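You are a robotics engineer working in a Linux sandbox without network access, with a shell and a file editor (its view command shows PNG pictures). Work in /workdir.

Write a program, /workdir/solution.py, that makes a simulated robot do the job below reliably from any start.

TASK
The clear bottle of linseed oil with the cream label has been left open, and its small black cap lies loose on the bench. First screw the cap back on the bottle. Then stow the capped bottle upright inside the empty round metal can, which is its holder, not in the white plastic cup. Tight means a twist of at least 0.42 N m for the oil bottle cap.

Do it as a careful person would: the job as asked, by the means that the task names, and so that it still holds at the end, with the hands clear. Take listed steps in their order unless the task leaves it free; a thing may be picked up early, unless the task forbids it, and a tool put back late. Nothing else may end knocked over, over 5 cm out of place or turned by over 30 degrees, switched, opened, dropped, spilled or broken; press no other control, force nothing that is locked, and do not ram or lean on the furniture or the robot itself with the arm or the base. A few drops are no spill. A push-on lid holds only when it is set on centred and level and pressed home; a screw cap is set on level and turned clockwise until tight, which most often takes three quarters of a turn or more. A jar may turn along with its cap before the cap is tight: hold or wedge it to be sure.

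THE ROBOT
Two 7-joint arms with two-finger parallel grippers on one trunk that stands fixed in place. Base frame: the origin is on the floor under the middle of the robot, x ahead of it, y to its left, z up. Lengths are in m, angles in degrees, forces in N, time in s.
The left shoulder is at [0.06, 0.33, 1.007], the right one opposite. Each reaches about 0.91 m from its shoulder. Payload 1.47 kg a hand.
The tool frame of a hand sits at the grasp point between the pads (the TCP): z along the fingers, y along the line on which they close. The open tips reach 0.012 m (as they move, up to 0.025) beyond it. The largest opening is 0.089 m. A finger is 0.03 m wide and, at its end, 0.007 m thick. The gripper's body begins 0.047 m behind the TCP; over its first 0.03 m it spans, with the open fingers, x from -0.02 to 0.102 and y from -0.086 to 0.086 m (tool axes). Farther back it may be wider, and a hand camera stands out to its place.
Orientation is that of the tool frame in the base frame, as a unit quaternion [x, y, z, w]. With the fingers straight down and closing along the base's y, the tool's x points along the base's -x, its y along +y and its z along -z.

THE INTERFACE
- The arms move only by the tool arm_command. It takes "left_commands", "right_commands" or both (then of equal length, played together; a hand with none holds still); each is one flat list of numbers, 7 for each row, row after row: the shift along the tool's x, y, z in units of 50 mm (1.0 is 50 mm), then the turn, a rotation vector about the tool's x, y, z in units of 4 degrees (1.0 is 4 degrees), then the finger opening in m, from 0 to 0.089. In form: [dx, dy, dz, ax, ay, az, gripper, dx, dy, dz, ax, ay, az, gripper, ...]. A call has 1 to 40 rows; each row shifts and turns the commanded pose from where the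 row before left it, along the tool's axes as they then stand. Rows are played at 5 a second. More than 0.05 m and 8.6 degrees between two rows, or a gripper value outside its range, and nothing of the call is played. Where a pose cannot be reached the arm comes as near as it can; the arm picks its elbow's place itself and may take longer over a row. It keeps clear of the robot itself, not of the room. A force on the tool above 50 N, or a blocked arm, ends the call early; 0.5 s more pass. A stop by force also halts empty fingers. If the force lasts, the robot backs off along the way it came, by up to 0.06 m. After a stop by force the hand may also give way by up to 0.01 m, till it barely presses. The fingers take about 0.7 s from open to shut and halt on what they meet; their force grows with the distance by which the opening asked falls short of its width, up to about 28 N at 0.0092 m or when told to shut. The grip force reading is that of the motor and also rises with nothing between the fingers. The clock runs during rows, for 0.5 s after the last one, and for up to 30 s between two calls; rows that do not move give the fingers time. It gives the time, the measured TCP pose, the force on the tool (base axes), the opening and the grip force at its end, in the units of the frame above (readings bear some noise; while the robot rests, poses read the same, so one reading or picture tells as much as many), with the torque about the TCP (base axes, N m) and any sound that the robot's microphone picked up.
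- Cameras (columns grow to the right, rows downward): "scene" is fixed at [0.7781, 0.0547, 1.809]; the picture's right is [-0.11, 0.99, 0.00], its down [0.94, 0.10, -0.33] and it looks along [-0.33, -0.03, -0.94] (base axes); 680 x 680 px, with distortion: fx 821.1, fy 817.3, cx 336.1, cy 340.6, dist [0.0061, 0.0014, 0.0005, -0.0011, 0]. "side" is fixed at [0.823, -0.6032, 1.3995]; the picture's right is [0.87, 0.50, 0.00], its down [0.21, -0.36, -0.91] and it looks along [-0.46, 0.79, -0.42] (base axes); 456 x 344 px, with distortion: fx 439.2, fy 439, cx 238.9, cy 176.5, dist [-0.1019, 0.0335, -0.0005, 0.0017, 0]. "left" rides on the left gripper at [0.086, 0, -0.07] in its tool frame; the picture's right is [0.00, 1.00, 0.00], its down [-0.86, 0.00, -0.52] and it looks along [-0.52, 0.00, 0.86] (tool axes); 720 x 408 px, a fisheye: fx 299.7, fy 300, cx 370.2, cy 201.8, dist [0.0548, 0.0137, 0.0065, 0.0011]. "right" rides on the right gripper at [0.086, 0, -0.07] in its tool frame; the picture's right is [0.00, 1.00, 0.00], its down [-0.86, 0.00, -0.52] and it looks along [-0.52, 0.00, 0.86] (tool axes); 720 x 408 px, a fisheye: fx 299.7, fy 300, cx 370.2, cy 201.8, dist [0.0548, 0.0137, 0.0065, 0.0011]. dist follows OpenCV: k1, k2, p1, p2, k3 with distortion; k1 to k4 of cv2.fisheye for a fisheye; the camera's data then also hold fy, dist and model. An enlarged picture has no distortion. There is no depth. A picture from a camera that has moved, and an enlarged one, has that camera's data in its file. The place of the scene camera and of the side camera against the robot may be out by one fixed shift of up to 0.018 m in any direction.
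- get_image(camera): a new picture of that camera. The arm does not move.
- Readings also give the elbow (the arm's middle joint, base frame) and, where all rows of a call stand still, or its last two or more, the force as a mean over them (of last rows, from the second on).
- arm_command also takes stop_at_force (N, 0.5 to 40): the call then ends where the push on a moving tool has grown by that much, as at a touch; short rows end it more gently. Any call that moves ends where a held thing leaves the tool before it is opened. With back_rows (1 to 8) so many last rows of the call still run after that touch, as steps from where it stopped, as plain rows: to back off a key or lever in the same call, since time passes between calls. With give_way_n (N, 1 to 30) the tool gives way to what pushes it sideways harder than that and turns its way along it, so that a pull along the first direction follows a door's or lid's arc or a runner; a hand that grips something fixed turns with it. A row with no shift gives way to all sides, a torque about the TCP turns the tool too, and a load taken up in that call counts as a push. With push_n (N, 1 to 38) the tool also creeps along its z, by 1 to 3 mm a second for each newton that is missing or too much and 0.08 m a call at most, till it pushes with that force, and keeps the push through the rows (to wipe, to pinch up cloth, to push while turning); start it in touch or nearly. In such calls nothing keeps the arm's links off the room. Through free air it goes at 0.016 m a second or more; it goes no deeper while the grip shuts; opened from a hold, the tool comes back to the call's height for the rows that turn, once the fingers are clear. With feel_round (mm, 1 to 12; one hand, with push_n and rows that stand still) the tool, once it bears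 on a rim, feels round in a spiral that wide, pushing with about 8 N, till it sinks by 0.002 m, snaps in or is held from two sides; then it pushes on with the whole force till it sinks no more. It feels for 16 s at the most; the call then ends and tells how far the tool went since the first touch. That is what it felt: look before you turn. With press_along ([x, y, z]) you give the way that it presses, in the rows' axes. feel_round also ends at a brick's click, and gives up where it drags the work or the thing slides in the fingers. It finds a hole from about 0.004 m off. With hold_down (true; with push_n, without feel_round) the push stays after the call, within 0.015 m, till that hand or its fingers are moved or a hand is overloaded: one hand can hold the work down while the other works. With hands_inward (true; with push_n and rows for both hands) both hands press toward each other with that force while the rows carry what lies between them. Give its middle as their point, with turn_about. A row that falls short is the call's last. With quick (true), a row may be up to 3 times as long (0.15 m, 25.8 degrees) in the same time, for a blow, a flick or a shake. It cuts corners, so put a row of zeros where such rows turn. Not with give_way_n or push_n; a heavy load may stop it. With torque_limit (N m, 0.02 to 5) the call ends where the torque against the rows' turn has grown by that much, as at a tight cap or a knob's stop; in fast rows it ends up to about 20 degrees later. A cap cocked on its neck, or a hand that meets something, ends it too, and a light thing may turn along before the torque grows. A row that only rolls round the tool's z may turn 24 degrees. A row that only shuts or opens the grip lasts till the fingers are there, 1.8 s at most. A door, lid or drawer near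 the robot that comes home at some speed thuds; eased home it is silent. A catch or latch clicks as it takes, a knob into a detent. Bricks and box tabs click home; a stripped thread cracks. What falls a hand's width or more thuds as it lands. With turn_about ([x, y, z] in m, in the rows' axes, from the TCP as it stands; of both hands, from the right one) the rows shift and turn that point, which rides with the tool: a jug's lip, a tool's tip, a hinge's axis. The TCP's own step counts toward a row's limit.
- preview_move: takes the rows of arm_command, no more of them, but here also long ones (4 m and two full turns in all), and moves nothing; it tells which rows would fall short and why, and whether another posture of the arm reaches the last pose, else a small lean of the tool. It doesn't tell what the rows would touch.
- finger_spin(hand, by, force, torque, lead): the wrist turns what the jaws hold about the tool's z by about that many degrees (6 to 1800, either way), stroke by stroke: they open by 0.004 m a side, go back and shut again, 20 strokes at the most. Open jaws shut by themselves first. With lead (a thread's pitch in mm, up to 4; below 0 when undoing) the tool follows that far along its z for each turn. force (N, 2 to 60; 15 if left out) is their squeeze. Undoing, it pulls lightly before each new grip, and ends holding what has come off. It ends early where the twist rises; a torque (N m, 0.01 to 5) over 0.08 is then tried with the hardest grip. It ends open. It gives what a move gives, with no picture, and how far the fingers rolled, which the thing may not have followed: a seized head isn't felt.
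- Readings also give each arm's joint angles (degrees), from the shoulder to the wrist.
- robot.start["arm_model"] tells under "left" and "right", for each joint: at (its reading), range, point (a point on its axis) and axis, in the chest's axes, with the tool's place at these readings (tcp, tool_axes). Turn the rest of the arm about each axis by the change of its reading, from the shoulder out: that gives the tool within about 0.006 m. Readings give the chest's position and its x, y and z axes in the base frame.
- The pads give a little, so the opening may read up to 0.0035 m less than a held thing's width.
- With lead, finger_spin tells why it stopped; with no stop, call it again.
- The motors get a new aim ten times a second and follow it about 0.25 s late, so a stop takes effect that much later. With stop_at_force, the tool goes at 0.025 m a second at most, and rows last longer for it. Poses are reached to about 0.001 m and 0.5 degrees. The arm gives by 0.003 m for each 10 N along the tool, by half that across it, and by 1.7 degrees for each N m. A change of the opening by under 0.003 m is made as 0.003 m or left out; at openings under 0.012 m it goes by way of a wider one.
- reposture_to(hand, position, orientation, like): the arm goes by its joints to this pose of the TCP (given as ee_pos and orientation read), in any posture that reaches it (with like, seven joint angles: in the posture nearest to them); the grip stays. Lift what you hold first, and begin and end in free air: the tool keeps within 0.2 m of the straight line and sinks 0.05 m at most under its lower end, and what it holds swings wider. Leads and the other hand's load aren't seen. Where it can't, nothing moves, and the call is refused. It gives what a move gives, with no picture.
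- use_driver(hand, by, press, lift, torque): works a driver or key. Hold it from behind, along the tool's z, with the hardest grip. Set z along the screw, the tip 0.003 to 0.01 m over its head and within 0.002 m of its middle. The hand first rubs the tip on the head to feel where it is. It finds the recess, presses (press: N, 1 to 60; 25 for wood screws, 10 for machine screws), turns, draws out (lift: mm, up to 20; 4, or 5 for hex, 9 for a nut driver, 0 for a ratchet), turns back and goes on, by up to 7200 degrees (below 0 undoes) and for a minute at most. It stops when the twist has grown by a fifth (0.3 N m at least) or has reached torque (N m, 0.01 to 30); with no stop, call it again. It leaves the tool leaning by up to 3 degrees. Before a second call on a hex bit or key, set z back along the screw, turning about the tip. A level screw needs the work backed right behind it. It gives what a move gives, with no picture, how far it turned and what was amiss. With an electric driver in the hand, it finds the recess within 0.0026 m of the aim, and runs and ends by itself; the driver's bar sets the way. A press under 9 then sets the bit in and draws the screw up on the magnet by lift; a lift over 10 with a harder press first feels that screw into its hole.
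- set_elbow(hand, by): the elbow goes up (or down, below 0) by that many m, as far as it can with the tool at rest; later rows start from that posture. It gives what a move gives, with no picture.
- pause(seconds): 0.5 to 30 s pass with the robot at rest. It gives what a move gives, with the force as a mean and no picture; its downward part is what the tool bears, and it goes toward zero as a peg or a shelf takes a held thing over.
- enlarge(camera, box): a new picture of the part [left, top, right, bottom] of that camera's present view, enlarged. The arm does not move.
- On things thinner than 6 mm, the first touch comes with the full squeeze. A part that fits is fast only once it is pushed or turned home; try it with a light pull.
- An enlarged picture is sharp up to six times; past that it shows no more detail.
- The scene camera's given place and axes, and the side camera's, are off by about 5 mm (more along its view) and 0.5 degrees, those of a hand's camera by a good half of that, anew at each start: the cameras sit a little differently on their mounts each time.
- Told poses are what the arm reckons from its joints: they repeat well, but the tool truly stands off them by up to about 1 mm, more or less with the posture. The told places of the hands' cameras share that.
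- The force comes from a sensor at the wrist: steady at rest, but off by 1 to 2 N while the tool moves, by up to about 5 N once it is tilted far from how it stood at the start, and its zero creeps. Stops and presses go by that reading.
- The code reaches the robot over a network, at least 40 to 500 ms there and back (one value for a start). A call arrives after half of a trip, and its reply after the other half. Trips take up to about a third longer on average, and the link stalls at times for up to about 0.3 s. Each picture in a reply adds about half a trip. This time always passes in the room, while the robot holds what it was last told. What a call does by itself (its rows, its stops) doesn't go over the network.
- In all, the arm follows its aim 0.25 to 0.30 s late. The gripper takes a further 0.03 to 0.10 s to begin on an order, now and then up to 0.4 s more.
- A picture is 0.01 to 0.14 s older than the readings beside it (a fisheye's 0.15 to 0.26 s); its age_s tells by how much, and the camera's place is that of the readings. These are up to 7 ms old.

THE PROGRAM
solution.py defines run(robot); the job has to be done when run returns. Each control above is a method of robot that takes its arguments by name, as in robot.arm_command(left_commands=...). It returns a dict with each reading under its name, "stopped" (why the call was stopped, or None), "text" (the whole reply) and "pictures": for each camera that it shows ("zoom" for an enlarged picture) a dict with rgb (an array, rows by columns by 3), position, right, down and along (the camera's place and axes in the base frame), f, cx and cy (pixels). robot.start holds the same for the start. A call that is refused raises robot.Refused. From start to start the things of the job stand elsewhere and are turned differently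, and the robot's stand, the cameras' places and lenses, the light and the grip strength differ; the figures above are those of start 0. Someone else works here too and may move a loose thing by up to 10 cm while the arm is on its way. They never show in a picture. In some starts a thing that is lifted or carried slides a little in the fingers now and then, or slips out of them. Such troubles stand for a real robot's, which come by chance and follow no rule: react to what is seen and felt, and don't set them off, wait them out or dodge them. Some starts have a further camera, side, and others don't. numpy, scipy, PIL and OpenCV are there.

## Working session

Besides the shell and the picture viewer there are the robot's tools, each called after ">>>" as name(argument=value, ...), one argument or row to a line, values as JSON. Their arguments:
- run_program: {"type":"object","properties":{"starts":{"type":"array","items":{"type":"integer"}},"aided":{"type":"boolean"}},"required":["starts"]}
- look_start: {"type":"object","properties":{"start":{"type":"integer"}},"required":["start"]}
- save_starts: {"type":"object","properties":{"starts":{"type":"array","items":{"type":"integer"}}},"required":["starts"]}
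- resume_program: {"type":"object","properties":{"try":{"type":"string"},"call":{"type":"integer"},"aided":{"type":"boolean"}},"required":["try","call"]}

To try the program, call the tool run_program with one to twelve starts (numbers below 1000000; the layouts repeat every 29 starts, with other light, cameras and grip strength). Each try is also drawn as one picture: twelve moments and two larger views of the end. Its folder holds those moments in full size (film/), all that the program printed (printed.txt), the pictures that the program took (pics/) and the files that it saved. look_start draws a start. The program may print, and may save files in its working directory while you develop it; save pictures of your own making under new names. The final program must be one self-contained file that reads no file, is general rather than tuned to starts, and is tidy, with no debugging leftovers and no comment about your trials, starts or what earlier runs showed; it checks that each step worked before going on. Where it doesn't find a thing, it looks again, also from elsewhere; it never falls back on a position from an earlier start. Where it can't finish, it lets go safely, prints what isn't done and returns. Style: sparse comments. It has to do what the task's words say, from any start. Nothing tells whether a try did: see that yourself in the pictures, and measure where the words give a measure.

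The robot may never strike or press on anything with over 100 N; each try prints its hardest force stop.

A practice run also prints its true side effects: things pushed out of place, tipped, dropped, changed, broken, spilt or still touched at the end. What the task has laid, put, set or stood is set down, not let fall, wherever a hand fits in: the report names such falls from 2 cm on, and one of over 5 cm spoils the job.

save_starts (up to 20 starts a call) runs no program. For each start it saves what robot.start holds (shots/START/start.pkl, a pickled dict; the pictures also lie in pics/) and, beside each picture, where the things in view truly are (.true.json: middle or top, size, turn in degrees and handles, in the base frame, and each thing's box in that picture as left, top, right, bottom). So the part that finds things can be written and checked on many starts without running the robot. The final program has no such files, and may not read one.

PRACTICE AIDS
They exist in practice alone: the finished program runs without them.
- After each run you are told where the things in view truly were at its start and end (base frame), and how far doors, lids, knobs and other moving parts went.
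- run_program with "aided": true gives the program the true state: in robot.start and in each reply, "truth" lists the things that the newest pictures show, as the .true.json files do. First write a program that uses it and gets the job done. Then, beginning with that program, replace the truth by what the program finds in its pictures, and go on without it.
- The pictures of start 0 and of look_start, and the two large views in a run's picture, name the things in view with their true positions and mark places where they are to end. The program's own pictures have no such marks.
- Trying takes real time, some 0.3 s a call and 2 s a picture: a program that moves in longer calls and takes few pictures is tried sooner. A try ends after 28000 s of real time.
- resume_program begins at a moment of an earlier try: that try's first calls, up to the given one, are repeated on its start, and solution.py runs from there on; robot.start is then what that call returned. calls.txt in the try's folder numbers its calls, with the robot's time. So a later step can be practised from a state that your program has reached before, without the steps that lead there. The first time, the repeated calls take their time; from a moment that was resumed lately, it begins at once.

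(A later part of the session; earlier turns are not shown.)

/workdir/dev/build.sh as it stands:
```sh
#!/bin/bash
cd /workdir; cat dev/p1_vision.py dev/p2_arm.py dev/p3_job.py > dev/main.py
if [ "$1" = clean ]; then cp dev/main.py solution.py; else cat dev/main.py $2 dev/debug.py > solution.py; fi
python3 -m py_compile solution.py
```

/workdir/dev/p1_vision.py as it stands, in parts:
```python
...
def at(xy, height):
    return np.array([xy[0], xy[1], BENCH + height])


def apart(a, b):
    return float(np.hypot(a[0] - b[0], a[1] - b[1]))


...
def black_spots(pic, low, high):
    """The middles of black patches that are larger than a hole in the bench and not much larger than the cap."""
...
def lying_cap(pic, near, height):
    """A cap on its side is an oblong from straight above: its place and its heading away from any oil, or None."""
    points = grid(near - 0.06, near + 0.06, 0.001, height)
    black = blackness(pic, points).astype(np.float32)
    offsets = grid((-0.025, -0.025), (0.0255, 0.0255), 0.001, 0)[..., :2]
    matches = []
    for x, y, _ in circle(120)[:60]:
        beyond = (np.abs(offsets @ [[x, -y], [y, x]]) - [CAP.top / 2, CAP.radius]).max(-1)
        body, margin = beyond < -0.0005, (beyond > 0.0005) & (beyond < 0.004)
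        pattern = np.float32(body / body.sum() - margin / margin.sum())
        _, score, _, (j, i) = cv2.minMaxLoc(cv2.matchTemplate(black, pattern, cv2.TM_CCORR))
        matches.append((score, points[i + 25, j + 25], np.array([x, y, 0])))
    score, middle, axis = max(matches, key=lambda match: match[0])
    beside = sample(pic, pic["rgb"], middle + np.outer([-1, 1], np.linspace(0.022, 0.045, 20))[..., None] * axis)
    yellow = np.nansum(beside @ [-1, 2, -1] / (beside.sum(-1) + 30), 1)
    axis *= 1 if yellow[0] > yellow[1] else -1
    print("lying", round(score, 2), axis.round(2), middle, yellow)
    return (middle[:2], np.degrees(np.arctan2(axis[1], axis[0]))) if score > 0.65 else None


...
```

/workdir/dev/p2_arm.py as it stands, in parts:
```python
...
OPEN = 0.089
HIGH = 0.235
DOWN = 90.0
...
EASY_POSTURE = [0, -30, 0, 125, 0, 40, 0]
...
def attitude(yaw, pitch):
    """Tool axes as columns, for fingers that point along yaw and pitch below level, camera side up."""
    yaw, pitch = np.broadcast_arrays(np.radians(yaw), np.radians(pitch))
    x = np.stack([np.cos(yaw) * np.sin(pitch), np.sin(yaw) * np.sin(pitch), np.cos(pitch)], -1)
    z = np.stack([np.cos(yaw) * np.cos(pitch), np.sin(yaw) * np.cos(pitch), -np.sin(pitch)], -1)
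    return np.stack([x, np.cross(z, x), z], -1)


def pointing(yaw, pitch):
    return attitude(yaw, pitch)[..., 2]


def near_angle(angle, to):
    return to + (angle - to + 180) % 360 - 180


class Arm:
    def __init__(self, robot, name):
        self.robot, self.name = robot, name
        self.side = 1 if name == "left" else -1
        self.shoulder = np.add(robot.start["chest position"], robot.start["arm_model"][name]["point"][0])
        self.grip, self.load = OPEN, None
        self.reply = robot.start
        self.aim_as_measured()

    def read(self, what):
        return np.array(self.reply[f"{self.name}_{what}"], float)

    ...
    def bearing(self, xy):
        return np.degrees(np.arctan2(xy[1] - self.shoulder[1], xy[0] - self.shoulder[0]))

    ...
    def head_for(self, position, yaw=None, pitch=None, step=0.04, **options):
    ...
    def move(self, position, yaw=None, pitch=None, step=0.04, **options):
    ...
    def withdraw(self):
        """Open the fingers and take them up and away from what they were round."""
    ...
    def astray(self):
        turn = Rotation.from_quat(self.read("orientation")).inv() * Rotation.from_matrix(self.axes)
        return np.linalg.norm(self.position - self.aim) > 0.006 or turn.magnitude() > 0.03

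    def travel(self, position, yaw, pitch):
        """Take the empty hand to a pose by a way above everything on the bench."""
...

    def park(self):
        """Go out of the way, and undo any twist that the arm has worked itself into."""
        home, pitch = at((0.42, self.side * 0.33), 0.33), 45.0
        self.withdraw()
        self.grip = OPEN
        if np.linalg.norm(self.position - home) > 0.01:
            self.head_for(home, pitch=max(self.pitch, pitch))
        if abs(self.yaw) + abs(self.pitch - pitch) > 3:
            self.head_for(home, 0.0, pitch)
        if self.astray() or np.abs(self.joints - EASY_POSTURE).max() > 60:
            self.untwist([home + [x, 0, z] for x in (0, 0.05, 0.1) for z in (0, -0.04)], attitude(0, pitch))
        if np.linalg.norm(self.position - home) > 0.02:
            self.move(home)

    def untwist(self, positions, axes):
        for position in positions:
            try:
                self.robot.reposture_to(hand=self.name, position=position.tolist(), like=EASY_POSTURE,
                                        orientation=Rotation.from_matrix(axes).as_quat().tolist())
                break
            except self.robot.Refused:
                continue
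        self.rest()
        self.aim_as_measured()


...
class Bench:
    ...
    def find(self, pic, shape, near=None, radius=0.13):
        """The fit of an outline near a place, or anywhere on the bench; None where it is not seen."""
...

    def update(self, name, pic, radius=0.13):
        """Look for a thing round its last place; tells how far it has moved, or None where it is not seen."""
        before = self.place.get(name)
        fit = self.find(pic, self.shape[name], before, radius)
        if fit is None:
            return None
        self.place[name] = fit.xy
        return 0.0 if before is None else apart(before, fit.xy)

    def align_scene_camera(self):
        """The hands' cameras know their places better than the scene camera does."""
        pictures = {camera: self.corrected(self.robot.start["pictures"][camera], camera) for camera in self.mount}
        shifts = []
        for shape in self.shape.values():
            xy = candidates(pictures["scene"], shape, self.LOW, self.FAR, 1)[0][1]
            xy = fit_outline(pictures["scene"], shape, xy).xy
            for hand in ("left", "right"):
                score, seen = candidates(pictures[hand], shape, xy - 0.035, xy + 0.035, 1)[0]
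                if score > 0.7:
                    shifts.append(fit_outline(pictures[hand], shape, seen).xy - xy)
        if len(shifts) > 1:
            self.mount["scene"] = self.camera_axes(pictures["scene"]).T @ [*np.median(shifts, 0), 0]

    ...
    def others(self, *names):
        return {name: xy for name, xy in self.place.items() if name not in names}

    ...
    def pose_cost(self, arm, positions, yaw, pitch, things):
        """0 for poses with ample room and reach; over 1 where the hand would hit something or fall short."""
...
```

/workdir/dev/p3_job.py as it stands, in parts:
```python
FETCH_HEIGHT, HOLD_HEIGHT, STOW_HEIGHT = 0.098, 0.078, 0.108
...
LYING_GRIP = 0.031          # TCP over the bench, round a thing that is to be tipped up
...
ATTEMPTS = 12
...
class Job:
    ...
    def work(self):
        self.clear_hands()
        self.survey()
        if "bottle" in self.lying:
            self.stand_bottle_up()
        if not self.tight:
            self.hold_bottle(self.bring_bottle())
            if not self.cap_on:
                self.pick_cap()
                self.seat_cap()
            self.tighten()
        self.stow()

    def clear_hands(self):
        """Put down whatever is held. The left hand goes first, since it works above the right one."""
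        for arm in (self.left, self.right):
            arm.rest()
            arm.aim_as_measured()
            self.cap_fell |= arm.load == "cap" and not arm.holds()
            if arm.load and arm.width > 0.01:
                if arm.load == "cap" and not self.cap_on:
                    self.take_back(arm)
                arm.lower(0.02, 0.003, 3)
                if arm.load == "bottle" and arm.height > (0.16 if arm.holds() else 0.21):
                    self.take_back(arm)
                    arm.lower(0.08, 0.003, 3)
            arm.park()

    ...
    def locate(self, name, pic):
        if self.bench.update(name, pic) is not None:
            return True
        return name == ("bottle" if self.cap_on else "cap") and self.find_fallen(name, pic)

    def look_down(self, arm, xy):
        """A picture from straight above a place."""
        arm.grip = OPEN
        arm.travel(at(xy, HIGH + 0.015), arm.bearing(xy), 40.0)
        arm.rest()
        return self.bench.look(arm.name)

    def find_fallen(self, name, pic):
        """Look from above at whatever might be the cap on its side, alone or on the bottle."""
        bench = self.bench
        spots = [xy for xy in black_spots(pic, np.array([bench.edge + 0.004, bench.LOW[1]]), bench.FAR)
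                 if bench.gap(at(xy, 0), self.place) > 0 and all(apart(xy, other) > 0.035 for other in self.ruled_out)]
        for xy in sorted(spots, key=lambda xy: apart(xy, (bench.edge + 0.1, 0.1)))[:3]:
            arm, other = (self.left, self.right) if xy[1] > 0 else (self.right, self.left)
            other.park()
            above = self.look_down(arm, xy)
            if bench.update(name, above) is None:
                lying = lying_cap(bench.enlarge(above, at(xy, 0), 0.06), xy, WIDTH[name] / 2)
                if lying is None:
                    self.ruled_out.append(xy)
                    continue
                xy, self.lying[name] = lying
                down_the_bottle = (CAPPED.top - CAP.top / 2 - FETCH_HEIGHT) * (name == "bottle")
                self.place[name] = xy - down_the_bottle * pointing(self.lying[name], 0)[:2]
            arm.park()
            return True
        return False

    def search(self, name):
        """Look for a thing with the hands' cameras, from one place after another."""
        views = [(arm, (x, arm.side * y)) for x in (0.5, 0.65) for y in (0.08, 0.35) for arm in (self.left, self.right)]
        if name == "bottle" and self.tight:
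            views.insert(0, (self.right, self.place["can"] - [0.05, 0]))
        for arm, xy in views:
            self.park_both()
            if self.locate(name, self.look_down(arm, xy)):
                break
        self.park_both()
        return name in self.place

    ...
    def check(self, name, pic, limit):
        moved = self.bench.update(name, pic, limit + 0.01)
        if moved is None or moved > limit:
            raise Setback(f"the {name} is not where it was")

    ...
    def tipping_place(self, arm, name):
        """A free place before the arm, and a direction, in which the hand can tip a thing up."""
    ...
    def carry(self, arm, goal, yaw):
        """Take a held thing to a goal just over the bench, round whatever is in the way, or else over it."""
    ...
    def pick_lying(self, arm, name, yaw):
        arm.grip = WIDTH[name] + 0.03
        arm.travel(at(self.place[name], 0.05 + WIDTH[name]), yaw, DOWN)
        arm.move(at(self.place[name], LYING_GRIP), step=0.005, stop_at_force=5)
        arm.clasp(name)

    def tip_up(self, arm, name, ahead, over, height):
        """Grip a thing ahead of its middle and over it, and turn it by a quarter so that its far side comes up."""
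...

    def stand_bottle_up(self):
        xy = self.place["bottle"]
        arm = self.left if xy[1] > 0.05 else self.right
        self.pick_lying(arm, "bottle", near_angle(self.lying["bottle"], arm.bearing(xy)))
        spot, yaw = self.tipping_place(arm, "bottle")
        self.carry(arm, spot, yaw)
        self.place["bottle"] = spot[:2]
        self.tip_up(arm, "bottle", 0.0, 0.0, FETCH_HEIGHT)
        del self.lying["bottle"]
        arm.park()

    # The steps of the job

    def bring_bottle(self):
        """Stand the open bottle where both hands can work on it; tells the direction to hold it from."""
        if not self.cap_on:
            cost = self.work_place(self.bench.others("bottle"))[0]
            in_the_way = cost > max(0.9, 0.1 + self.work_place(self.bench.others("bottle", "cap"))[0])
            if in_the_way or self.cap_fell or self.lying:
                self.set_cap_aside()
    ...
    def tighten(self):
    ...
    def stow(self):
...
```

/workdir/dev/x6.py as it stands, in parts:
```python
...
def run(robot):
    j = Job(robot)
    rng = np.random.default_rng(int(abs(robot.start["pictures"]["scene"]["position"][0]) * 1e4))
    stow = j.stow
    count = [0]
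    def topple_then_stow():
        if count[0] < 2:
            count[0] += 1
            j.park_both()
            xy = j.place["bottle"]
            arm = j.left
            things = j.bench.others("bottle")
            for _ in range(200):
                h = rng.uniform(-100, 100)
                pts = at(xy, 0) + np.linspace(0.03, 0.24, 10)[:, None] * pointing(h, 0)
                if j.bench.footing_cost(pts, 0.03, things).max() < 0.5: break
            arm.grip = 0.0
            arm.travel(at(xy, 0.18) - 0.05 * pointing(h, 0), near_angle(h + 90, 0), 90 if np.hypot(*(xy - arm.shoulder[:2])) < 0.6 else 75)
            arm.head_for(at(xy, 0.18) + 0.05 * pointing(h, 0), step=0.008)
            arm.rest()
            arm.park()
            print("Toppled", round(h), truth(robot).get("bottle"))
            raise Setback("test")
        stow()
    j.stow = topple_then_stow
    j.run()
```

```bash
cd /workdir; python3 - <<'EOF'
p='dev/p1_vision.py'; s=open(p).read()
s=s.replace("if score > 0.65 else None","if score > 0.72 else None")
open(p,'w').write(s)

p='dev/p2_arm.py'; s=open(p).read()
s=s.replace('''        self.grip, self.load = OPEN, None
''','''        self.home = at((0.42, self.side * 0.33), 0.33)
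        self.grip, self.load = OPEN, None
''')
a=s.index("    def park(self):"); b=s.index("    def untwist")
s=s[:a]+'''    def from_home(self):
        return np.linalg.norm(self.position - self.home)

    def park(self):
        """Go out of the way, and undo any twist that the arm has worked itself into."""
        pitch = 45.0
        self.withdraw()
        self.grip = OPEN
        if self.from_home() > 0.01:
            self.head_for(self.home, pitch=max(self.pitch, pitch))
        if abs(self.yaw) + abs(self.pitch - pitch) > 3:
            self.head_for(self.home, 0.0, pitch)
        if self.astray() or np.abs(self.joints - EASY_POSTURE).max() > 60:
            self.untwist([self.home + [x, 0, z] for x in (0, 0.05, 0.1) for z in (0, -0.04)], attitude(0, pitch))
        if self.from_home() > 0.02:
            self.move(self.home)

'''+s[b:]
a=s.index("    def update(self, name, pic"); b=s.index("    def align_scene_camera")
s=s[:a]+'''    def update(self, name, pic, near, radius):
        """Look for a thing and note its place; tells whether it is seen."""
        fit = self.find(pic, self.shape[name], near, radius)
        if fit:
            self.place[name] = fit.xy
        return fit is not None

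'''+s[b:]
open(p,'w').write(s)

p='dev/p3_job.py'; s=open(p).read()
s=s.replace('''        if self.bench.update(name, pic) is not None:
            return True
        return name ==''','''        if self.bench.update(name, pic, None if pic["camera"] == "scene" else pic["position"], 0.2):
            return True
        return name ==''')
s=s.replace("arm.travel(at(xy, HIGH + 0.015), arm.bearing(xy), 40.0)","arm.travel(at(xy, HIGH + 0.04), arm.bearing(xy), 40.0)")
s=s.replace("black_spots(pic, np.array([bench.edge + 0.004, bench.LOW[1]]), bench.FAR)","black_spots(pic, np.array([bench.edge + 0.004, -0.52]), (0.82, 0.45))")
s=s.replace("if bench.update(name, above) is None:","if not bench.update(name, above, xy, 0.06):")
s=s.replace("for x in (0.5, 0.65) for y","for x in (0.52, 0.7) for y")
s=s.replace('''        moved = self.bench.update(name, pic, limit + 0.01)
        if moved is None or moved > limit:
''','''        before = self.place[name]
        if not self.bench.update(name, pic, before, limit + 0.01) or apart(before, self.place[name]) > limit:
''')
s=s.replace('''        """Put down whatever is held. The left hand goes first, since it works above the right one."""
        for arm in (self.left, self.right):
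''','''        """Put down whatever is held. Of two hands at work the left goes first, since it is the upper one."""
        for arm in sorted((self.left, self.right), key=lambda arm: arm.from_home() < 0.06):
''')
s=s.replace('''            self.tighten()
        self.stow()
''','''            self.tighten()
        elif self.place["bottle"][1] > 0.2:
            self.bring_bottle()
        self.stow()
''')
a=s.index("    def stand_bottle_up"); b=s.index("    # The steps of the job")
s=s[:a]+'''    def stand_bottle_up(self):
        xy = self.place["bottle"]
        arm = self.left if xy[1] > 0.05 else self.right
        yaw, shifts = near_angle(self.lying["bottle"], arm.bearing(xy)), np.arange(-0.06, 0.011, 0.01)
        grips = at(xy, LYING_GRIP) + shifts[:, None] * pointing(yaw, 0)
        best = np.argmin(self.bench.pose_cost(arm, grips, yaw, DOWN, self.bench.others("bottle")) + 5 * np.abs(shifts + 0.02))
        self.place["bottle"] = grips[best, :2]
        self.pick_lying(arm, "bottle", yaw)
        spot, yaw = self.tipping_place(arm, "bottle")
        self.carry(arm, spot + shifts[best] * pointing(yaw, 0), yaw)
        self.place["bottle"] = spot[:2]
        self.tip_up(arm, "bottle", 0.0, 0.0, FETCH_HEIGHT)
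        del self.lying["bottle"]
        arm.park()

'''+s[b:]
open(p,'w').write(s)

p='dev/x6.py'; s=open(p).read()
s=s.replace("arm.head_for(at(xy, 0.18) + 0.05 * pointing(h, 0), step=0.008)","arm.head_for(at(xy, 0.17) + 0.075 * pointing(h, 0), step=0.015)")
s=s.replace("near_angle(h + 90, 0), 90 if","(h + 180) % 180 - 90, 90 if")
s=s.replace("    j = Job(robot)\n","    global ATTEMPTS; ATTEMPTS = 6\n    j = Job(robot)\n")
open(p,'w').write(s)
EOF
grep -n "update(" dev/p3_job.py; dev/build.sh dbg dev/x6.py
```

```text
106:        if self.bench.update(name, pic, None if pic["camera"] == "scene" else pic["position"], 0.2):
126:            if not bench.update(name, above, xy, 0.06):
156:        if not self.bench.update(name, pic, before, limit + 0.01) or apart(before, self.place[name]) > limit:
```

>>> run_program(
  starts=[31,35,236,69,48,119],
  aided=true,
)

```text
start 31: the program ran to its end; ended at 423 s after 252 calls; force stops 0; side effects: none; picture: runs/036_start31/film.png
truly, at the start (base frame, m): linseed oil bottle middle [0.72, 0.071, 0.964], turned -157.0 degrees; quench can middle [0.493, -0.062, 0.925], turned 32.0 degrees; oil bottle cap middle [0.55, 0.2, 0.888], turned 180.0 degrees; mixing cup middle [0.63, -0.05, 0.918], turned 180.0 degrees
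truly, at the end (base frame, m): linseed oil bottle middle [0.494, -0.063, 0.968], turned 24.0 degrees; quench can middle [0.493, -0.062, 0.925], turned 32.0 degrees; oil bottle cap middle [0.494, -0.063, 1.048], turned 168.0 degrees; vice jaw middle [0.433, 0.62, 0.95], slid to -0.0 (shut 0.0, open 0.08); cordless drill middle [0.722, -0.496, 0.991], turned -120.0 degrees
truly, parts that move: vice jaw slides from 0 (shut) to 80 (open) mm: -0 at the start, -0 to -0 on the way, -0 at the end; vice screw bar turns from 0 (shut) to 200 (open) degrees: 0 at the start, 0 to 0 on the way, 0 at the end
Toppled 44 ([0.596, 0.135, 0.91], 90)
Setback: test
Toppled 14 ([0.681, 0.207, 0.91], 90)
Setback: test
Setback: stopped in row 1 (right hand): the arm was blocked (hand on the other arm); the commanded pose is now the measured one
Done: the cap is tight and the bottle stands in the can.

start 35: the program ran to its end; ended at 269 s after 176 calls; force stops 0; side effects: none; picture: runs/036_start35/film.png
truly, at the start (base frame, m): linseed oil bottle middle [0.61, 0.112, 0.964], turned -13.0 degrees; quench can middle [0.512, -0.332, 0.925], turned 31.0 degrees; mixing cup middle [0.63, -0.05, 0.918], turned -180.0 degrees
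truly, at the end (base frame, m): linseed oil bottle middle [0.512, -0.331, 0.968], turned -176.0 degrees; quench can middle [0.512, -0.332, 0.925], turned 31.0 degrees; oil bottle cap middle [0.512, -0.331, 1.048], turned 150.0 degrees; vice jaw middle [0.433, 0.62, 0.95], slid to -0.0 (shut 0.0, open 0.08); cordless drill middle [0.722, -0.496, 0.991], turned -120.0 degrees; vice screw bar middle [0.358, 0.62, 0.926], turned to 0.0 degrees (shut 0.0, open 200.0)
truly, parts that move: vice jaw slides from 0 (shut) to 80 (open) mm: -0 at the start, -0 to -0 on the way, -0 at the end; vice screw bar turns from 0 (shut) to 200 (open) degrees: 0 at the start, 0 to 0 on the way, 0 at the end; left side bench drawer slides from 0 (shut) to 385 (open) mm: 0 at the start, 0 to 0 on the way, 0 at the end
Toppled -92 ([0.469, -0.059, 0.91], 90)
Setback: test
Toppled 21 ([0.586, -0.19, 0.964], 0)
Setback: test
Done: the cap is tight and the bottle stands in the can.

start 236: the program ran to its end; ended at 410 s after 270 calls; force stops 0; side effects: none; picture: runs/036_start236/film.png
truly, at the start (base frame, m): linseed oil bottle middle [0.776, 0.147, 0.964], turned 5.0 degrees; quench can middle [0.522, -0.245, 0.925], turned 112.0 degrees
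truly, at the end (base frame, m): linseed oil bottle middle [0.613, -0.066, 0.91], turned 1.0 degrees; quench can middle [0.522, -0.245, 0.925], turned 112.0 degrees; vice jaw middle [0.483, 0.62, 0.95], slid to -0.0 (shut 0.0, open 0.08); oil bottle cap middle [0.614, -0.145, 0.91], turned 1.0 degrees; vice screw bar middle [0.408, 0.62, 0.926], turned to 0.0 degrees (shut 0.0, open 200.0); cordless drill middle [0.772, -0.496, 0.991], turned -120.0 degrees
truly, parts that move: vice jaw slides from 0 (shut) to 80 (open) mm: -0 at the start, -0 to -0 on the way, -0 at the end; vice screw bar turns from 0 (shut) to 200 (open) degrees: 0 at the start, 0 to 0 on the way, 0 at the end; left side bench drawer slides from 0 (shut) to 385 (open) mm: 0 at the start, 0 to 0 on the way, 0 at the end; right side bench drawer slides from 0 (shut) to 385 (open) mm: 0 at the start, 0 to 0 on the way, 0 at the end
Toppled -89 ([0.613, -0.066, 0.91], 90)
Setback: test
Setback: stopped in row 8 (right hand): the force on the tool changed by as much as was asked; the commanded pose now lies on the row's line, as far along as the tool got
Setback: stopped in row 7 (right hand): the force on the tool changed by as much as was asked; the commanded pose now lies on the row's line, as far along as the tool got
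Setback: stopped in row 7 (right hand): the force on the tool changed by as much as was asked; the commanded pose now lies on the row's line, as far along as the tool got
Setback: stopped in row 7 (right hand): the force on the tool changed by as much as was asked; the commanded pose now lies on the row's line, as far along as the tool got
Setback: stopped in row 7 (right hand): the force on the tool changed by as much as was asked; the commanded pose now lies on the row's line, as far along as the tool got
Not done: the cap is tight, but the bottle is not known to stand in the can.

start 69: the program ran to its end; ended at 293 s after 192 calls; force stops 0; side effects: none; picture: runs/036_start69/film.png
truly, at the start (base frame, m): linseed oil bottle middle [0.595, 0.048, 0.964], turned 73.0 degrees; quench can middle [0.507, -0.448, 0.925], turned 36.0 degrees; vice jaw middle [0.433, 0.57, 0.95], slid to -0.0 (shut 0.0, open 0.08); vice screw bar middle [0.358, 0.57, 0.926], turned to 0.0 degrees (shut 0.0, open 200.0)
truly, at the end (base frame, m): linseed oil bottle middle [0.506, -0.446, 0.968], turned -67.0 degrees; quench can middle [0.507, -0.448, 0.925], turned 36.0 degrees; oil bottle cap middle [0.506, -0.446, 1.048], turned 170.0 degrees; vice jaw middle [0.433, 0.57, 0.95], slid to -0.0 (shut 0.0, open 0.08); vice screw bar middle [0.358, 0.57, 0.926], turned to 0.0 degrees (shut 0.0, open 200.0); cordless drill middle [0.722, -0.546, 0.991], turned -120.0 degrees; mixing cup middle [0.63, -0.1, 0.918], turned 180.0 degrees
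truly, parts that move: vice jaw slides from 0 (shut) to 80 (open) mm: -0 at the start, -0 to -0 on the way, -0 at the end; vice screw bar turns from 0 (shut) to 200 (open) degrees: 0 at the start, 0 to 0 on the way, 0 at the end; left side bench drawer slides from 0 (shut) to 385 (open) mm: 0 at the start, 0 to 0 on the way, 0 at the end
Toppled 14 ([0.627, 0.038, 0.91], 90)
Setback: test
Setback: the left hand fell short of its aim
Done: the cap is tight and the bottle stands in the can.

start 48: the program ran to its end; ended at 383 s after 232 calls; force stops 0; side effects: oil bottle/cap was dropped, not set down; picture: runs/036_start48/film.png
truly, at the start (base frame, m): linseed oil bottle middle [0.806, 0.163, 0.964], turned 102.0 degrees; quench can middle [0.722, -0.169, 0.925], turned 88.0 degrees; vice screw bar middle [0.408, 0.67, 0.926], turned to 0.0 degrees (shut 0.0, open 200.0); vice jaw middle [0.483, 0.67, 0.95], slid to -0.0 (shut 0.0, open 0.08)
truly, at the end (base frame, m): linseed oil bottle middle [0.723, -0.17, 0.968], turned 46.0 degrees; quench can middle [0.722, -0.169, 0.925], turned 88.0 degrees; oil bottle cap middle [0.723, -0.17, 1.048], turned -89.0 degrees; cordless drill middle [0.772, -0.446, 0.991], turned -120.0 degrees; vice jaw middle [0.483, 0.67, 0.95], slid to -0.0 (shut 0.0, open 0.08); vice screw bar middle [0.408, 0.67, 0.926], turned to 0.0 degrees (shut 0.0, open 200.0)
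truly, parts that move: vice screw bar turns from 0 (shut) to 200 (open) degrees: 0 at the start, 0 to 0 on the way, 0 at the end; vice jaw slides from 0 (shut) to 80 (open) mm: -0 at the start, -0 to -0 on the way, -0 at the end; left side bench drawer slides from 0 (shut) to 385 (open) mm: 0 at the start, 0 to 0 on the way, 0 at the end; right side bench drawer slides from 0 (shut) to 385 (open) mm: 0 at the start, 0 to 0 on the way, 0 at the end
Toppled 85 ([0.577, 0.183, 0.91], 90)
Setback: test
Toppled 12 ([0.727, 0.139, 0.91], 90)
Setback: test
Done: the cap is tight and the bottle stands in the can.

start 119: the program ran to its end; ended at 381 s after 282 calls; force stops 0; side effects: none; picture: runs/036_start119/film.png
truly, at the start (base frame, m): linseed oil bottle middle [0.774, 0.171, 0.964], turned -15.0 degrees; quench can middle [0.651, -0.257, 0.925], turned -21.0 degrees; vice screw bar middle [0.358, 0.62, 0.926], turned to 0.0 degrees (shut 0.0, open 200.0); vice jaw middle [0.433, 0.62, 0.95], slid to -0.0 (shut 0.0, open 0.08); mixing cup middle [0.63, -0.05, 0.918], turned 180.0 degrees
truly, at the end (base frame, m): linseed oil bottle middle [0.634, 0.109, 0.91], turned -68.0 degrees; quench can middle [0.651, -0.257, 0.925], turned -21.0 degrees; vice jaw middle [0.433, 0.62, 0.95], slid to -0.0 (shut 0.0, open 0.08); cordless drill middle [0.722, -0.496, 0.991], turned -120.0 degrees; vice screw bar middle [0.358, 0.62, 0.926], turned to 0.0 degrees (shut 0.0, open 200.0)
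truly, parts that move: vice screw bar turns from 0 (shut) to 200 (open) degrees: 0 at the start, 0 to 0 on the way, 0 at the end; vice jaw slides from 0 (shut) to 80 (open) mm: -0 at the start, -0 to -0 on the way, -0 at the end; left side bench drawer slides from 0 (shut) to 385 (open) mm: 0 at the start, 0 to 0 on the way, 0 at the end
Toppled 85 ([0.543, 0.155, 0.91], 90)
Setback: test
Setback: stopped in row 11 (left hand): the held thing left the tool; the commanded pose is now the measured one
Setback: stopped in row 9 (left hand): the held thing left the tool; the commanded pose is now the measured one
Setback: stopped in row 9 (left hand): the held thing left the tool; the commanded pose is now the measured one
Setback: stopped in row 6 (left hand): the held thing left the tool; the commanded pose is now the measured one
Toppled 21 ([0.634, 0.109, 0.91], 90)
Setback: test
Not done: the cap is tight, but the bottle is not known to stand in the can.
```

```bash
cd /workdir; f() { grep -v "enlarge<\|rest<\|look<\|  find" runs/036_start$1/log.txt; }; f 31 | grep -B8 -A3 "Setback: stopped" | cut -c1-200; echo ---- 69; f 69 | grep -B4 "fell short" | cut -c1-200;  echo ---- 48; f 48 | sed -n '/Toppled 85/,$p' | grep "#bottle\|>>\|heard" | cut -c1-250 | sed 's/q\[[^]]*\]//' | head -50; echo ---- 119;  f 119 | sed -n '/Toppled 85/,$p' | grep "#bottle\|>>\|heard" | sed 's/q\[[^]]*\]//; s/the commanded pose[^#]*//' | cut -c1-280 | head -50
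```

```text
205 travel<stow<topple_then_stow  t347.5 r [0.4353,-0.0716,1.1294] F[-0.2,0.1,1.0] w0.0887 g0.0 q[-4,-45,40,145,3,22,30] 
207 travel<reach_bottle<stow<topple_then_stow  t349.7 r [0.4874,0.053,1.13] F[-1.4,-1.5,0.8] w0.0896 g0.7 q[28,-12,14,130,15,7,-12] 
210 move<reach_bottle<stow<topple_then_stow  t352.1 r [0.4904,0.0597,1.013] F[0.0,0.9,0.5] w0.0887 g0.0 q[57,3,-15,142,-2,-29,2] 
212 move<reach_bottle<stow<topple_then_stow  t354.1 r [0.5254,0.0899,0.9893] F[0.0,0.4,0.7] w0.0887 g0.1 q[54,14,-14,133,-6,-30,8] 
214 set_grip<clasp<stow<topple_then_stow  t355.8 r [0.5251,0.0898,0.9893] F[0.1,0.3,0.8] w0.0648 g0.2 q[54,14,-14,133,-6,-30,8] 
215 set_grip<clasp<stow<topple_then_stow  t357.1 r [0.525,0.09,0.9896] F[-0.2,0.4,0.8] w0.058 g27.6 q[54,14,-14,133,-6,-30,8]  #bottle[0.529,0.093,0.964]^0 #cap[0.529,0.092,1.044]^0
216 move<stow<topple_then_stow  t359.2 r [0.5312,0.0857,1.0928] F[-1.1,2.8,-25.3] w0.058 g28.2 q[54,2,-13,128,-5,-13,2]  #bottle[0.536,0.088,1.067]^2 #cap[0.534,0.09,1.147]^2
218 move<stow<topple_then_stow  t361.9 r [0.5248,0.082,1.0921] F[-2.5,0.3,-5.3] w0.058 g28.2 q[53,0,-13,129,-5,-10,4] stops so far: 1 | stopped in row 1 (right hand): the arm was blocked (hand on the 
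>> Setback: stopped in row 1 (right hand): the arm was blocked (hand on the other arm); the commanded pose is now the measured one
220 park<clear_hands  t365.1 l [0.4198,0.3295,1.2096] F[-0.2,0.0,-0.2] w0.0887 g0.2 q[41,-56,-35,128,-3,64,-37] stops so far: 1 #bottle[0.527,0.084,1.063]^3 #cap[0.53,0.086,1.143]^3
221 park<clear_hands  t367.3 l [0.42,0.3291,1.2094] F[-0.5,-0.2,-0.2] w0.0887 g0.2 q[11,-54,-6,138,-11,50,9] stops so far: 1
223 lower<clear_hands  t376.3 r [0.5254,0.0837,0.9904] F[0.2,0.9,0.2] w0.058 g27.5 q[51,12,-11,134,-6,-26,6] stops so far: 1 | stopped in row 35 (right hand): the force on the tool changed by as much 
---- 69
137 park<stand_bottle_up  t219.6 r [0.4215,-0.3315,1.2101] F[-0.9,-0.4,0.7] w0.0889 g0.1 q[26,-55,-14,137,-26,55,20] 
138 travel<topple_then_stow  t223.2 l [0.4799,-0.1953,1.114] F[-0.4,-0.3,-0.4] w0.0 g23.0 q[25,42,52,48,-28,86,-16] 
139 move<travel<topple_then_stow  t224.4 l [0.4985,-0.2164,1.0966] F[0.0,0.0,-0.2] w0.0 g22.9 q[41,55,42,21,-30,95,-22] left hand out of reach,approached as far as the arm can: row 2 (row 2: the arm i
141 move<travel<topple_then_stow  t226.3 l [0.5,-0.2187,1.0942] F[-0.1,0.2,-0.1] w0.0 g22.9 q[40,54,42,22,-29,94,-21] left hand out of reach,approached as far as the arm can: row 1 (row 1: the arm is 
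>> Setback: the left hand fell short of its aim
---- 48
>> Toppled 85 ([0.577, 0.183, 0.91], 90)
>> Setback: test
>> lying 0.9 [0.1  0.99 0.  ] [0.58179592 0.26285714 0.9094    ] [ 0.59513639 -0.20308951]
>> found {'can': [0.718, -0.172], 'cup': [0.676, -0.001], 'bottle': [0.575, 0.198]} 0.47200000000000014 {'bottle': np.float64(84.0)}
117 set_grip<clasp<pick_lying<stand_bottle_up  t185.0 l [0.5734,0.1784,0.9109] F[0.0,0.2,0.4] w0.0648 g0.1   #bottle[0.575,0.183,0.909]^90 #cap[0.58,0.263,0.909]^90
118 set_grip<clasp<pick_lying<stand_bottle_up  t186.9 l [0.5734,0.1784,0.9111] F[0.1,0.3,0.2] w0.0576 g27.9   #bottle[0.574,0.183,0.909]^90 #cap[0.582,0.262,0.909]^90
>> tipping 0.0791141886379756 [0.612 0.15  0.911] 30.0
>> carry 0.0 True [0.58376911 0.15891276 0.911     ] [0.59467949 0.14       0.911     ] 30.0
119 move<carry<stand_bottle_up  t190.2 l [0.5731,0.1785,1.0208] F[0.1,0.2,-2.3] w0.0576 g28.1   #bottle[0.574,0.183,1.019]^90 #cap[0.581,0.262,1.018]^90
120 move<carry<stand_bottle_up  t191.7 l [0.584,0.1596,1.0212] F[0.1,0.0,-1.9] w0.0576 g27.7   #bottle[0.587,0.164,1.019]^90 #cap[0.63,0.231,1.019]^90
121 move<carry<stand_bottle_up  t193.3 l [0.5952,0.1405,1.0215] F[0.3,0.0,-2.2] w0.0576 g27.6   #bottle[0.6,0.143,1.019]^91 #cap[0.668,0.184,1.019]^91
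122 lower<touch_down<carry<stand_bottle_up  t200.1 l [0.5952,0.1414,0.9112] F[0.1,-0.3,-1.5] w0.0576 g27.5  stopped in row 30 (left hand): the force on the tool changed by as much as was asked; the commanded pose now lies o
123 set_grip<let_go<tip_up<stand_bottle_up  t201.7 l [0.5952,0.1414,0.9112] F[0.2,-0.1,0.0] w0.0888 g0.0   #bottle[0.6,0.144,0.909]^90 #cap[0.668,0.184,0.909]^90
127 set_grip<clasp<tip_up<stand_bottle_up  t208.4 l [0.6121,0.1498,0.911] F[0.6,0.2,-1.4] w0.0576 g27.9   #bottle[0.6,0.143,0.909]^90 #cap[0.669,0.183,0.909]^90
128 move<tip_up<stand_bottle_up  t209.8 l [0.6119,0.1502,0.9354] F[-0.1,-0.6,-2.6] w0.0576 g28.2   #bottle[0.601,0.143,0.931]^81 #cap[0.668,0.183,0.944]^81
129 move<tip_up<stand_bottle_up  t211.1 l [0.612,0.1504,0.9632] F[0.0,0.2,-2.1] w0.0576 g28.3   #bottle[0.603,0.145,0.954]^61 #cap[0.662,0.18,0.993]^61
130 move<tip_up<stand_bottle_up  t213.0 l [0.6122,0.1497,0.9882] F[0.2,0.3,-0.8] w0.0576 g27.9   #bottle[0.608,0.147,0.975]^31 #cap[0.643,0.168,1.044]^31
131 move<tip_up<stand_bottle_up  t215.5 l [0.6122,0.1495,0.9858] F[0.6,1.1,-0.5] w0.0576 g28.0   #bottle[0.615,0.151,0.972]^1 #cap[0.615,0.152,1.052]^1
132 lower<touch_down<tip_up<stand_bottle_up  t218.4 l [0.6123,0.1497,0.978] F[0.5,1.2,1.8] w0.0576 g27.8  stopped in row 11 (left hand): the force on the tool changed by as much as was asked; the commanded pose now lies on t
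133 set_grip<let_go<tip_up<stand_bottle_up  t219.9 l [0.6123,0.1497,0.978] F[0.6,1.1,2.0] w0.0888 g0.0   #bottle[0.614,0.149,0.964]^0 #cap[0.614,0.149,1.044]^0
140 topple_then_stow  t234.6 l [0.6851,0.1655,1.0501] F[0.0,0.3,-0.2] w0.0 g22.3  heard: thud #bottle[0.726,0.151,0.91]^90 #cap[0.805,0.157,0.91]^90
>> Toppled 12 ([0.727, 0.139, 0.91], 90)
>> Setback: test
>> lying 0.89 [1.   0.05 0.  ] [0.80591262 0.14507767 0.9094    ] [ 0.68014099 -0.10685453]
>> found {'can': [0.718, -0.172], 'cup': [0.676, -0.001], 'bottle': [0.741, 0.142]} 0.47200000000000014 {'bottle': np.float64(3.0)}
169 set_grip<clasp<pick_lying<stand_bottle_up  t275.9 l [0.722,0.1393,0.9096] F[0.6,0.2,0.1] w0.058 g27.8   #bottle[0.727,0.14,0.909]^90 #cap[0.806,0.144,0.909]^90
>> tipping 0.09738776595645712 [0.612 0.15  0.911] 30.0
>> carry 0.005409662027739976 True [0.70760464 0.14030147 0.911     ] [0.59467949 0.14       0.911     ] 30.0
170 move<carry<stand_bottle_up  t279.1 l [0.6923,0.1478,1.02] F[0.3,0.2,-2.1] w0.058 g27.2   #bottle[0.697,0.148,1.02]^90 #cap[0.777,0.153,1.019]^90
171 move<carry<stand_bottle_up  t280.4 l [0.6584,0.14,1.0188] F[0.1,0.1,-2.1] w0.058 g27.6   #bottle[0.663,0.142,1.019]^90 #cap[0.74,0.164,1.018]^90
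172 move<carry<stand_bottle_up  t282.2 l [0.5955,0.1398,1.0192] F[-0.1,0.2,-2.5] w0.058 g27.7   #bottle[0.6,0.142,1.019]^91 #cap[0.669,0.182,1.018]^91
173 lower<touch_down<carry<stand_bottle_up  t289.0 l [0.5975,0.1388,0.9095] F[0.1,0.1,-1.9] w0.058 g26.8  stopped in row 30 (left hand): the force on the tool changed by as much as was asked; the commanded pose now lies on th
174 set_grip<let_go<tip_up<stand_bottle_up  t290.6 l [0.5974,0.1398,0.9095] F[0.4,0.1,0.4] w0.0888 g0.0   #bottle[0.602,0.141,0.91]^90 #cap[0.671,0.181,0.91]^90
177 set_grip<clasp<tip_up<stand_bottle_up  t295.0 l [0.611,0.1508,0.9106] F[0.7,0.1,-1.2] w0.0648 g0.1   #bottle[0.601,0.143,0.91]^90 #cap[0.669,0.183,0.91]^90
178 set_grip<clasp<tip_up<stand_bottle_up  t296.4 l [0.611,0.1506,0.9108] F[0.5,-0.1,-1.3] w0.058 g28.3   #bottle[0.6,0.144,0.909]^90 #cap[0.669,0.184,0.909]^90
179 move<tip_up<stand_bottle_up  t297.9 l [0.6115,0.1516,0.9358] F[0.4,0.1,-3.3] w0.058 g27.7   #bottle[0.601,0.146,0.932]^80 #cap[0.669,0.185,0.945]^80
180 move<tip_up<stand_bottle_up  t299.3 l [0.6113,0.1507,0.964] F[0.0,0.2,-2.1] w0.058 g27.6   #bottle[0.602,0.146,0.956]^61 #cap[0.663,0.18,0.995]^61
181 move<tip_up<stand_bottle_up  t301.1 l [0.6113,0.151,0.9885] F[0.0,0.6,-1.2] w0.058 g28.2   #bottle[0.607,0.149,0.977]^31 #cap[0.642,0.169,1.045]^31
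182 move<tip_up<stand_bottle_up  t302.8 l [0.6109,0.1512,0.9863] F[1.1,1.5,-0.1] w0.058 g27.5   #bottle[0.613,0.152,0.973]^1 #cap[0.613,0.152,1.053]^1
183 lower<touch_down<tip_up<stand_bottle_up  t306.0 l [0.6116,0.1516,0.9772] F[0.9,1.6,2.2] w0.058 g27.7  stopped in row 13 (left hand): the force on the tool changed by as much as was asked; the commanded pose now lies on t
184 set_grip<let_go<tip_up<stand_bottle_up  t307.6 l [0.6116,0.1516,0.9772] F[0.8,1.4,2.0] w0.0888 g0.1   #bottle[0.612,0.153,0.964]^0 #cap[0.612,0.153,1.044]^0
200 set_grip<clasp<move_bottle<stow<topple_then_stow  t327.5 r [0.6077,0.148,0.9809] F[0.3,-0.2,0.5] w0.0596 g27.5   #bottle[0.613,0.153,0.964]^0 #cap[0.613,0.152,1.044]^0
>> carry 0.10515883229729889 False [ 0.55939542 -0.01935014  0.98026995] [ 0.61087121 -0.08706958  0.98026995] 23.80483201730658
201 move<carry<move_bottle<stow<topple_then_stow  t328.6 r [0.6089,0.1479,0.9889] F[0.7,-0.1,-1.2] w0.0596 g27.6   #bottle[0.614,0.153,0.972]^0 #cap[0.614,0.153,1.052]^0
202 move<carry<move_bottle<stow<topple_then_stow  t331.8 r [0.5594,-0.0194,0.9881] F[0.3,-0.6,-1.6] w0.0596 g27.3   #bottle[0.565,-0.015,0.971]^0 #cap[0.565,-0.016,1.051]^0
203 move<carry<move_bottle<stow<topple_then_stow  t333.7 r [0.6108,-0.0875,0.9884] F[0.4,-0.3,-1.9] w0.0596 g27.5   #bottle[0.617,-0.084,0.971]^0 #cap[0.617,-0.085,1.051]^0
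204 lower<touch_down<carry<move_bottle<stow<topple_then_stow  t336.7 r [0.6107,-0.0867,0.9812] F[0.8,-0.4,0.0] w0.0596 g28.0  stopped in row 11 (right hand): the force on the tool changed by as much as was asked; the comma
>> can yaw 13.49516254662524 0.0
218 set_grip<clasp<stow<topple_then_stow  t353.8 r [0.6116,-0.0855,0.9905] F[0.6,-0.9,0.4] w0.0596 g28.1   #bottle[0.617,-0.083,0.964]^0 #cap[0.617,-0.083,1.044]^0
219 move<stow<topple_then_stow  t356.0 r [0.6107,-0.0851,1.1099] F[0.2,-0.5,-2.0] w0.0596 g27.3   #bottle[0.615,-0.083,1.083]^0 #cap[0.615,-0.082,1.163]^0
---- 119
>> Toppled 85 ([0.543, 0.155, 0.91], 90)
>> Setback: test
>> lying 0.96 [0.1  0.99 0.  ] [0.55101905 0.23466667 0.9094    ] [ 0.60120803 -0.09544575]
>> found {'can': [0.652, -0.259], 'cup': [0.631, -0.05], 'bottle': [0.544, 0.17]} 0.4280000000000001 {'bottle': np.float64(84.0)}
120 set_grip<clasp<pick_lying<stand_bottle_up  t170.2 l [0.5442,0.1503,0.9112] F[-0.2,0.0,0.3] w0.0588 g27.8   #bottle[0.544,0.155,0.91]^90 #cap[0.552,0.234,0.91]^90
>> tipping 0.06852732524243833 [0.588 0.23  0.911] 0.0
>> carry 0.0 True [0.55504093 0.18981752 0.911     ] [0.568 0.23  0.911] 0.0
121 move<carry<stand_bottle_up  t172.9 l [0.5436,0.1502,1.0092] F[0.2,-0.2,-0.2] w0.012 g2.9  stopped in row 11 (left hand): the held thing left the tool; #bottle[0.511,0.16,0.91]^90 #cap[0.516,0.24,0.91]^90
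>> Setback: stopped in row 11 (left hand): the held thing left the tool; 
>> lying 0.91 [0.05 1.   0.  ] [0.51260396 0.24049505 0.9094    ] [ 0.60478446 -0.12988698]
>> found {'can': [0.652, -0.259], 'cup': [0.631, -0.05], 'bottle': [0.509, 0.175]} 0.4280000000000001 {'bottle': np.float64(87.00000000000001)}
>> tipping 0.07360615337376772 [0.588 0.23  0.911] 0.0
>> carry 0.0 True [0.53806462 0.19255611 0.911     ] [0.568 0.23  0.911] 0.0
150 move<carry<stand_bottle_up  t205.1 l [0.508,0.1551,0.9848] F[-0.4,-0.1,0.1] w0.0 g22.4  stopped in row 9 (left hand): the held thing left the tool; #bottle[0.524,0.16,0.91]^90 #cap[0.528,0.24,0.91]^90
>> Setback: stopped in row 9 (left hand): the held thing left the tool; 
>> lying 0.95 [0.05 1.   0.  ] [0.52837864 0.24046602 0.9094    ] [ 0.65633415 -0.10190172]
>> found {'can': [0.652, -0.259], 'cup': [0.631, -0.05], 'bottle': [0.525, 0.175]} 0.4280000000000001 {'bottle': np.float64(87.00000000000001)}
>> tipping 0.07033818579802334 [0.588 0.23  0.911] 0.0
>> carry 0.0 True [0.54595196 0.1925416  0.911     ] [0.568 0.23  0.911] 0.0
180 move<carry<stand_bottle_up  t239.2 l [0.5244,0.1543,0.9872] F[-0.4,0.0,-0.5] w0.0 g20.9  stopped in row 9 (left hand): the held thing left the tool; #bottle[0.55,0.17,0.91]^90 #cap[0.556,0.249,0.91]^90
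>> Setback: stopped in row 9 (left hand): the held thing left the tool; 
>> lying 0.94 [0.1  0.99 0.  ] [0.55634694 0.24897959 0.9094    ] [ 0.63066188 -0.08594979]
>> found {'can': [0.652, -0.259], 'cup': [0.631, -0.05], 'bottle': [0.55, 0.184]} 0.4280000000000001 {'bottle': np.float64(84.0)}
206 set_grip<clasp<pick_lying<stand_bottle_up  t270.0 l [0.5469,0.1642,0.9102] F[-0.2,0.0,0.2] w0.0584 g27.9   #bottle[0.547,0.171,0.91]^90 #cap[0.555,0.25,0.909]^90
>> tipping 0.06401800192154308 [0.588 0.23  0.911] 0.0
>> carry 0.0 True [0.55770488 0.19697398 0.911     ] [0.568 0.23  0.911] 0.0
207 move<carry<stand_bottle_up  t272.3 l [0.5478,0.1637,0.9639] F[-0.1,-0.2,-0.1] w0.0 g22.3  stopped in row 6 (left hand): the held thing left the tool; #bottle[0.546,0.17,0.909]^90 #cap[0.554,0.25,0.909]^90
>> Setback: stopped in row 6 (left hand): the held thing left the tool; 
>> lying 0.93 [0.1  0.99 0.  ] [0.55440741 0.24953704 0.9094    ] [ 0.61356359 -0.10298557]
>> found {'can': [0.652, -0.259], 'cup': [0.631, -0.05], 'bottle': [0.548, 0.184]} 0.4280000000000001 {'bottle': np.float64(84.0)}
>> tipping 0.0641874233648443 [0.588 0.23  0.911] 0.0
>> carry 0.0 True [0.55673511 0.19725271 0.911     ] [0.568 0.23  0.911] 0.0
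234 move<carry<stand_bottle_up  t305.2 l [0.5458,0.1645,1.0212] F[-0.1,0.0,-2.5] w0.0572 g28.0   #bottle[0.546,0.17,1.02]^90 #cap[0.554,0.249,1.019]^90
235 move<carry<stand_bottle_up  t307.2 l [0.5575,0.1968,1.0206] F[-0.5,-0.4,-2.2] w0.0576 g27.9   #bottle[0.561,0.2,1.014]^89 #cap[0.62,0.254,1.015]^89
236 move<carry<stand_bottle_up  t309.2 l [0.5682,0.2306,1.0211] F[-0.4,-0.1,-2.2] w0.0576 g28.1   #bottle[0.573,0.23,1.015]^89 #cap[0.653,0.231,1.016]^89
237 lower<touch_down<carry<stand_bottle_up  t315.5 l [0.5683,0.2297,0.9171] F[0.0,-0.2,-1.7] w0.0576 g28.1  stopped in row 29 (left hand): the force on the tool changed by as much as was asked; #bottle[0.574,0.23,0.911]^89 #cap[0.653,0.23,0.912]^89
238 set_grip<let_go<tip_up<stand_bottle_up  t316.7 l [0.5682,0.2297,0.9172] F[-0.3,0.0,0.1] w0.0888 g0.1   #bottle[0.574,0.23,0.909]^90 #cap[0.653,0.23,0.909]^90
243 move<tip_up<stand_bottle_up  t323.8 l [0.5876,0.2301,0.9353] F[-0.1,-0.1,-1.7] w0.058 g27.6   #bottle[0.575,0.23,0.911]^89 #cap[0.654,0.23,0.912]^89
244 move<tip_up<stand_bottle_up  t325.0 l [0.5869,0.2302,0.9636] F[-0.5,-0.1,-2.2] w0.058 g27.9   #bottle[0.583,0.23,0.936]^69 #cap[0.658,0.23,0.965]^69
245 move<tip_up<stand_bottle_up  t326.6 l [0.5875,0.2303,0.9885] F[-1.0,0.2,-2.6] w0.058 g28.3   #bottle[0.598,0.231,0.963]^39 #cap[0.649,0.23,1.024]^39
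246 move<tip_up<stand_bottle_up  t328.5 l [0.5876,0.2305,0.9854] F[-1.9,0.4,-2.5] w0.058 g28.3   #bottle[0.609,0.231,0.968]^10 #cap[0.623,0.23,1.047]^10
247 lower<touch_down<tip_up<stand_bottle_up  t330.2 l [0.5877,0.2301,0.9834] F[-1.8,0.8,-0.9] w0.058 g27.6  stopped in row 6 (left hand): the force on the tool changed by as much as was asked; #bottle[0.609,0.231,0.966]^9 #cap[0.622,0.23,1.045]^9
248 set_grip<let_go<tip_up<stand_bottle_up  t331.6 l [0.5877,0.2301,0.9834] F[-2.0,0.7,-0.5] w0.0888 g0.2   #bottle[0.595,0.231,0.964]^0 #cap[0.595,0.231,1.044]^0
>> work 0.2 [0.528 0.075] 15.0
>> carry 0.0 False [0.55854124 0.15515626 0.98026995] [0.52477375 0.07807224 0.98026995] -43.59930511524625
264 move<carry<move_bottle<bring_bottle  t345.7 l [0.593,0.2325,0.9875] F[-2.2,-0.2,-2.6] w0.058 g28.5   #bottle[0.596,0.231,0.971]^0 #cap[0.596,0.231,1.051]^0
265 move<carry<move_bottle<bring_bottle  t347.5 l [0.5583,0.1551,0.988] F[-2.5,-0.4,-2.6] w0.058 g27.2   #bottle[0.561,0.154,0.972]^0 #cap[0.561,0.153,1.051]^0
266 move<carry<move_bottle<bring_bottle  t349.4 l [0.5246,0.0781,0.9877] F[-2.5,-0.5,-2.3] w0.058 g27.6   #bottle[0.527,0.076,0.971]^0 #cap[0.527,0.076,1.051]^0
267 lower<touch_down<carry<move_bottle<bring_bottle  t352.2 l [0.5255,0.078,0.9803] F[-2.4,-0.4,-0.4] w0.058 g27.5  stopped in row 11 (left hand): the force on the tool changed by as much as was asked; #bottle[0.528,0.076,0.964]^0 #cap[0.528,0.076,1.044]^0
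275 topple_then_stow  t369.3 l [0.5963,0.1014,1.0504] F[-0.4,-0.3,0.1] w0.0 g22.6   #bottle[0.63,0.118,0.91]^90 #cap[0.704,0.148,0.91]^90
```

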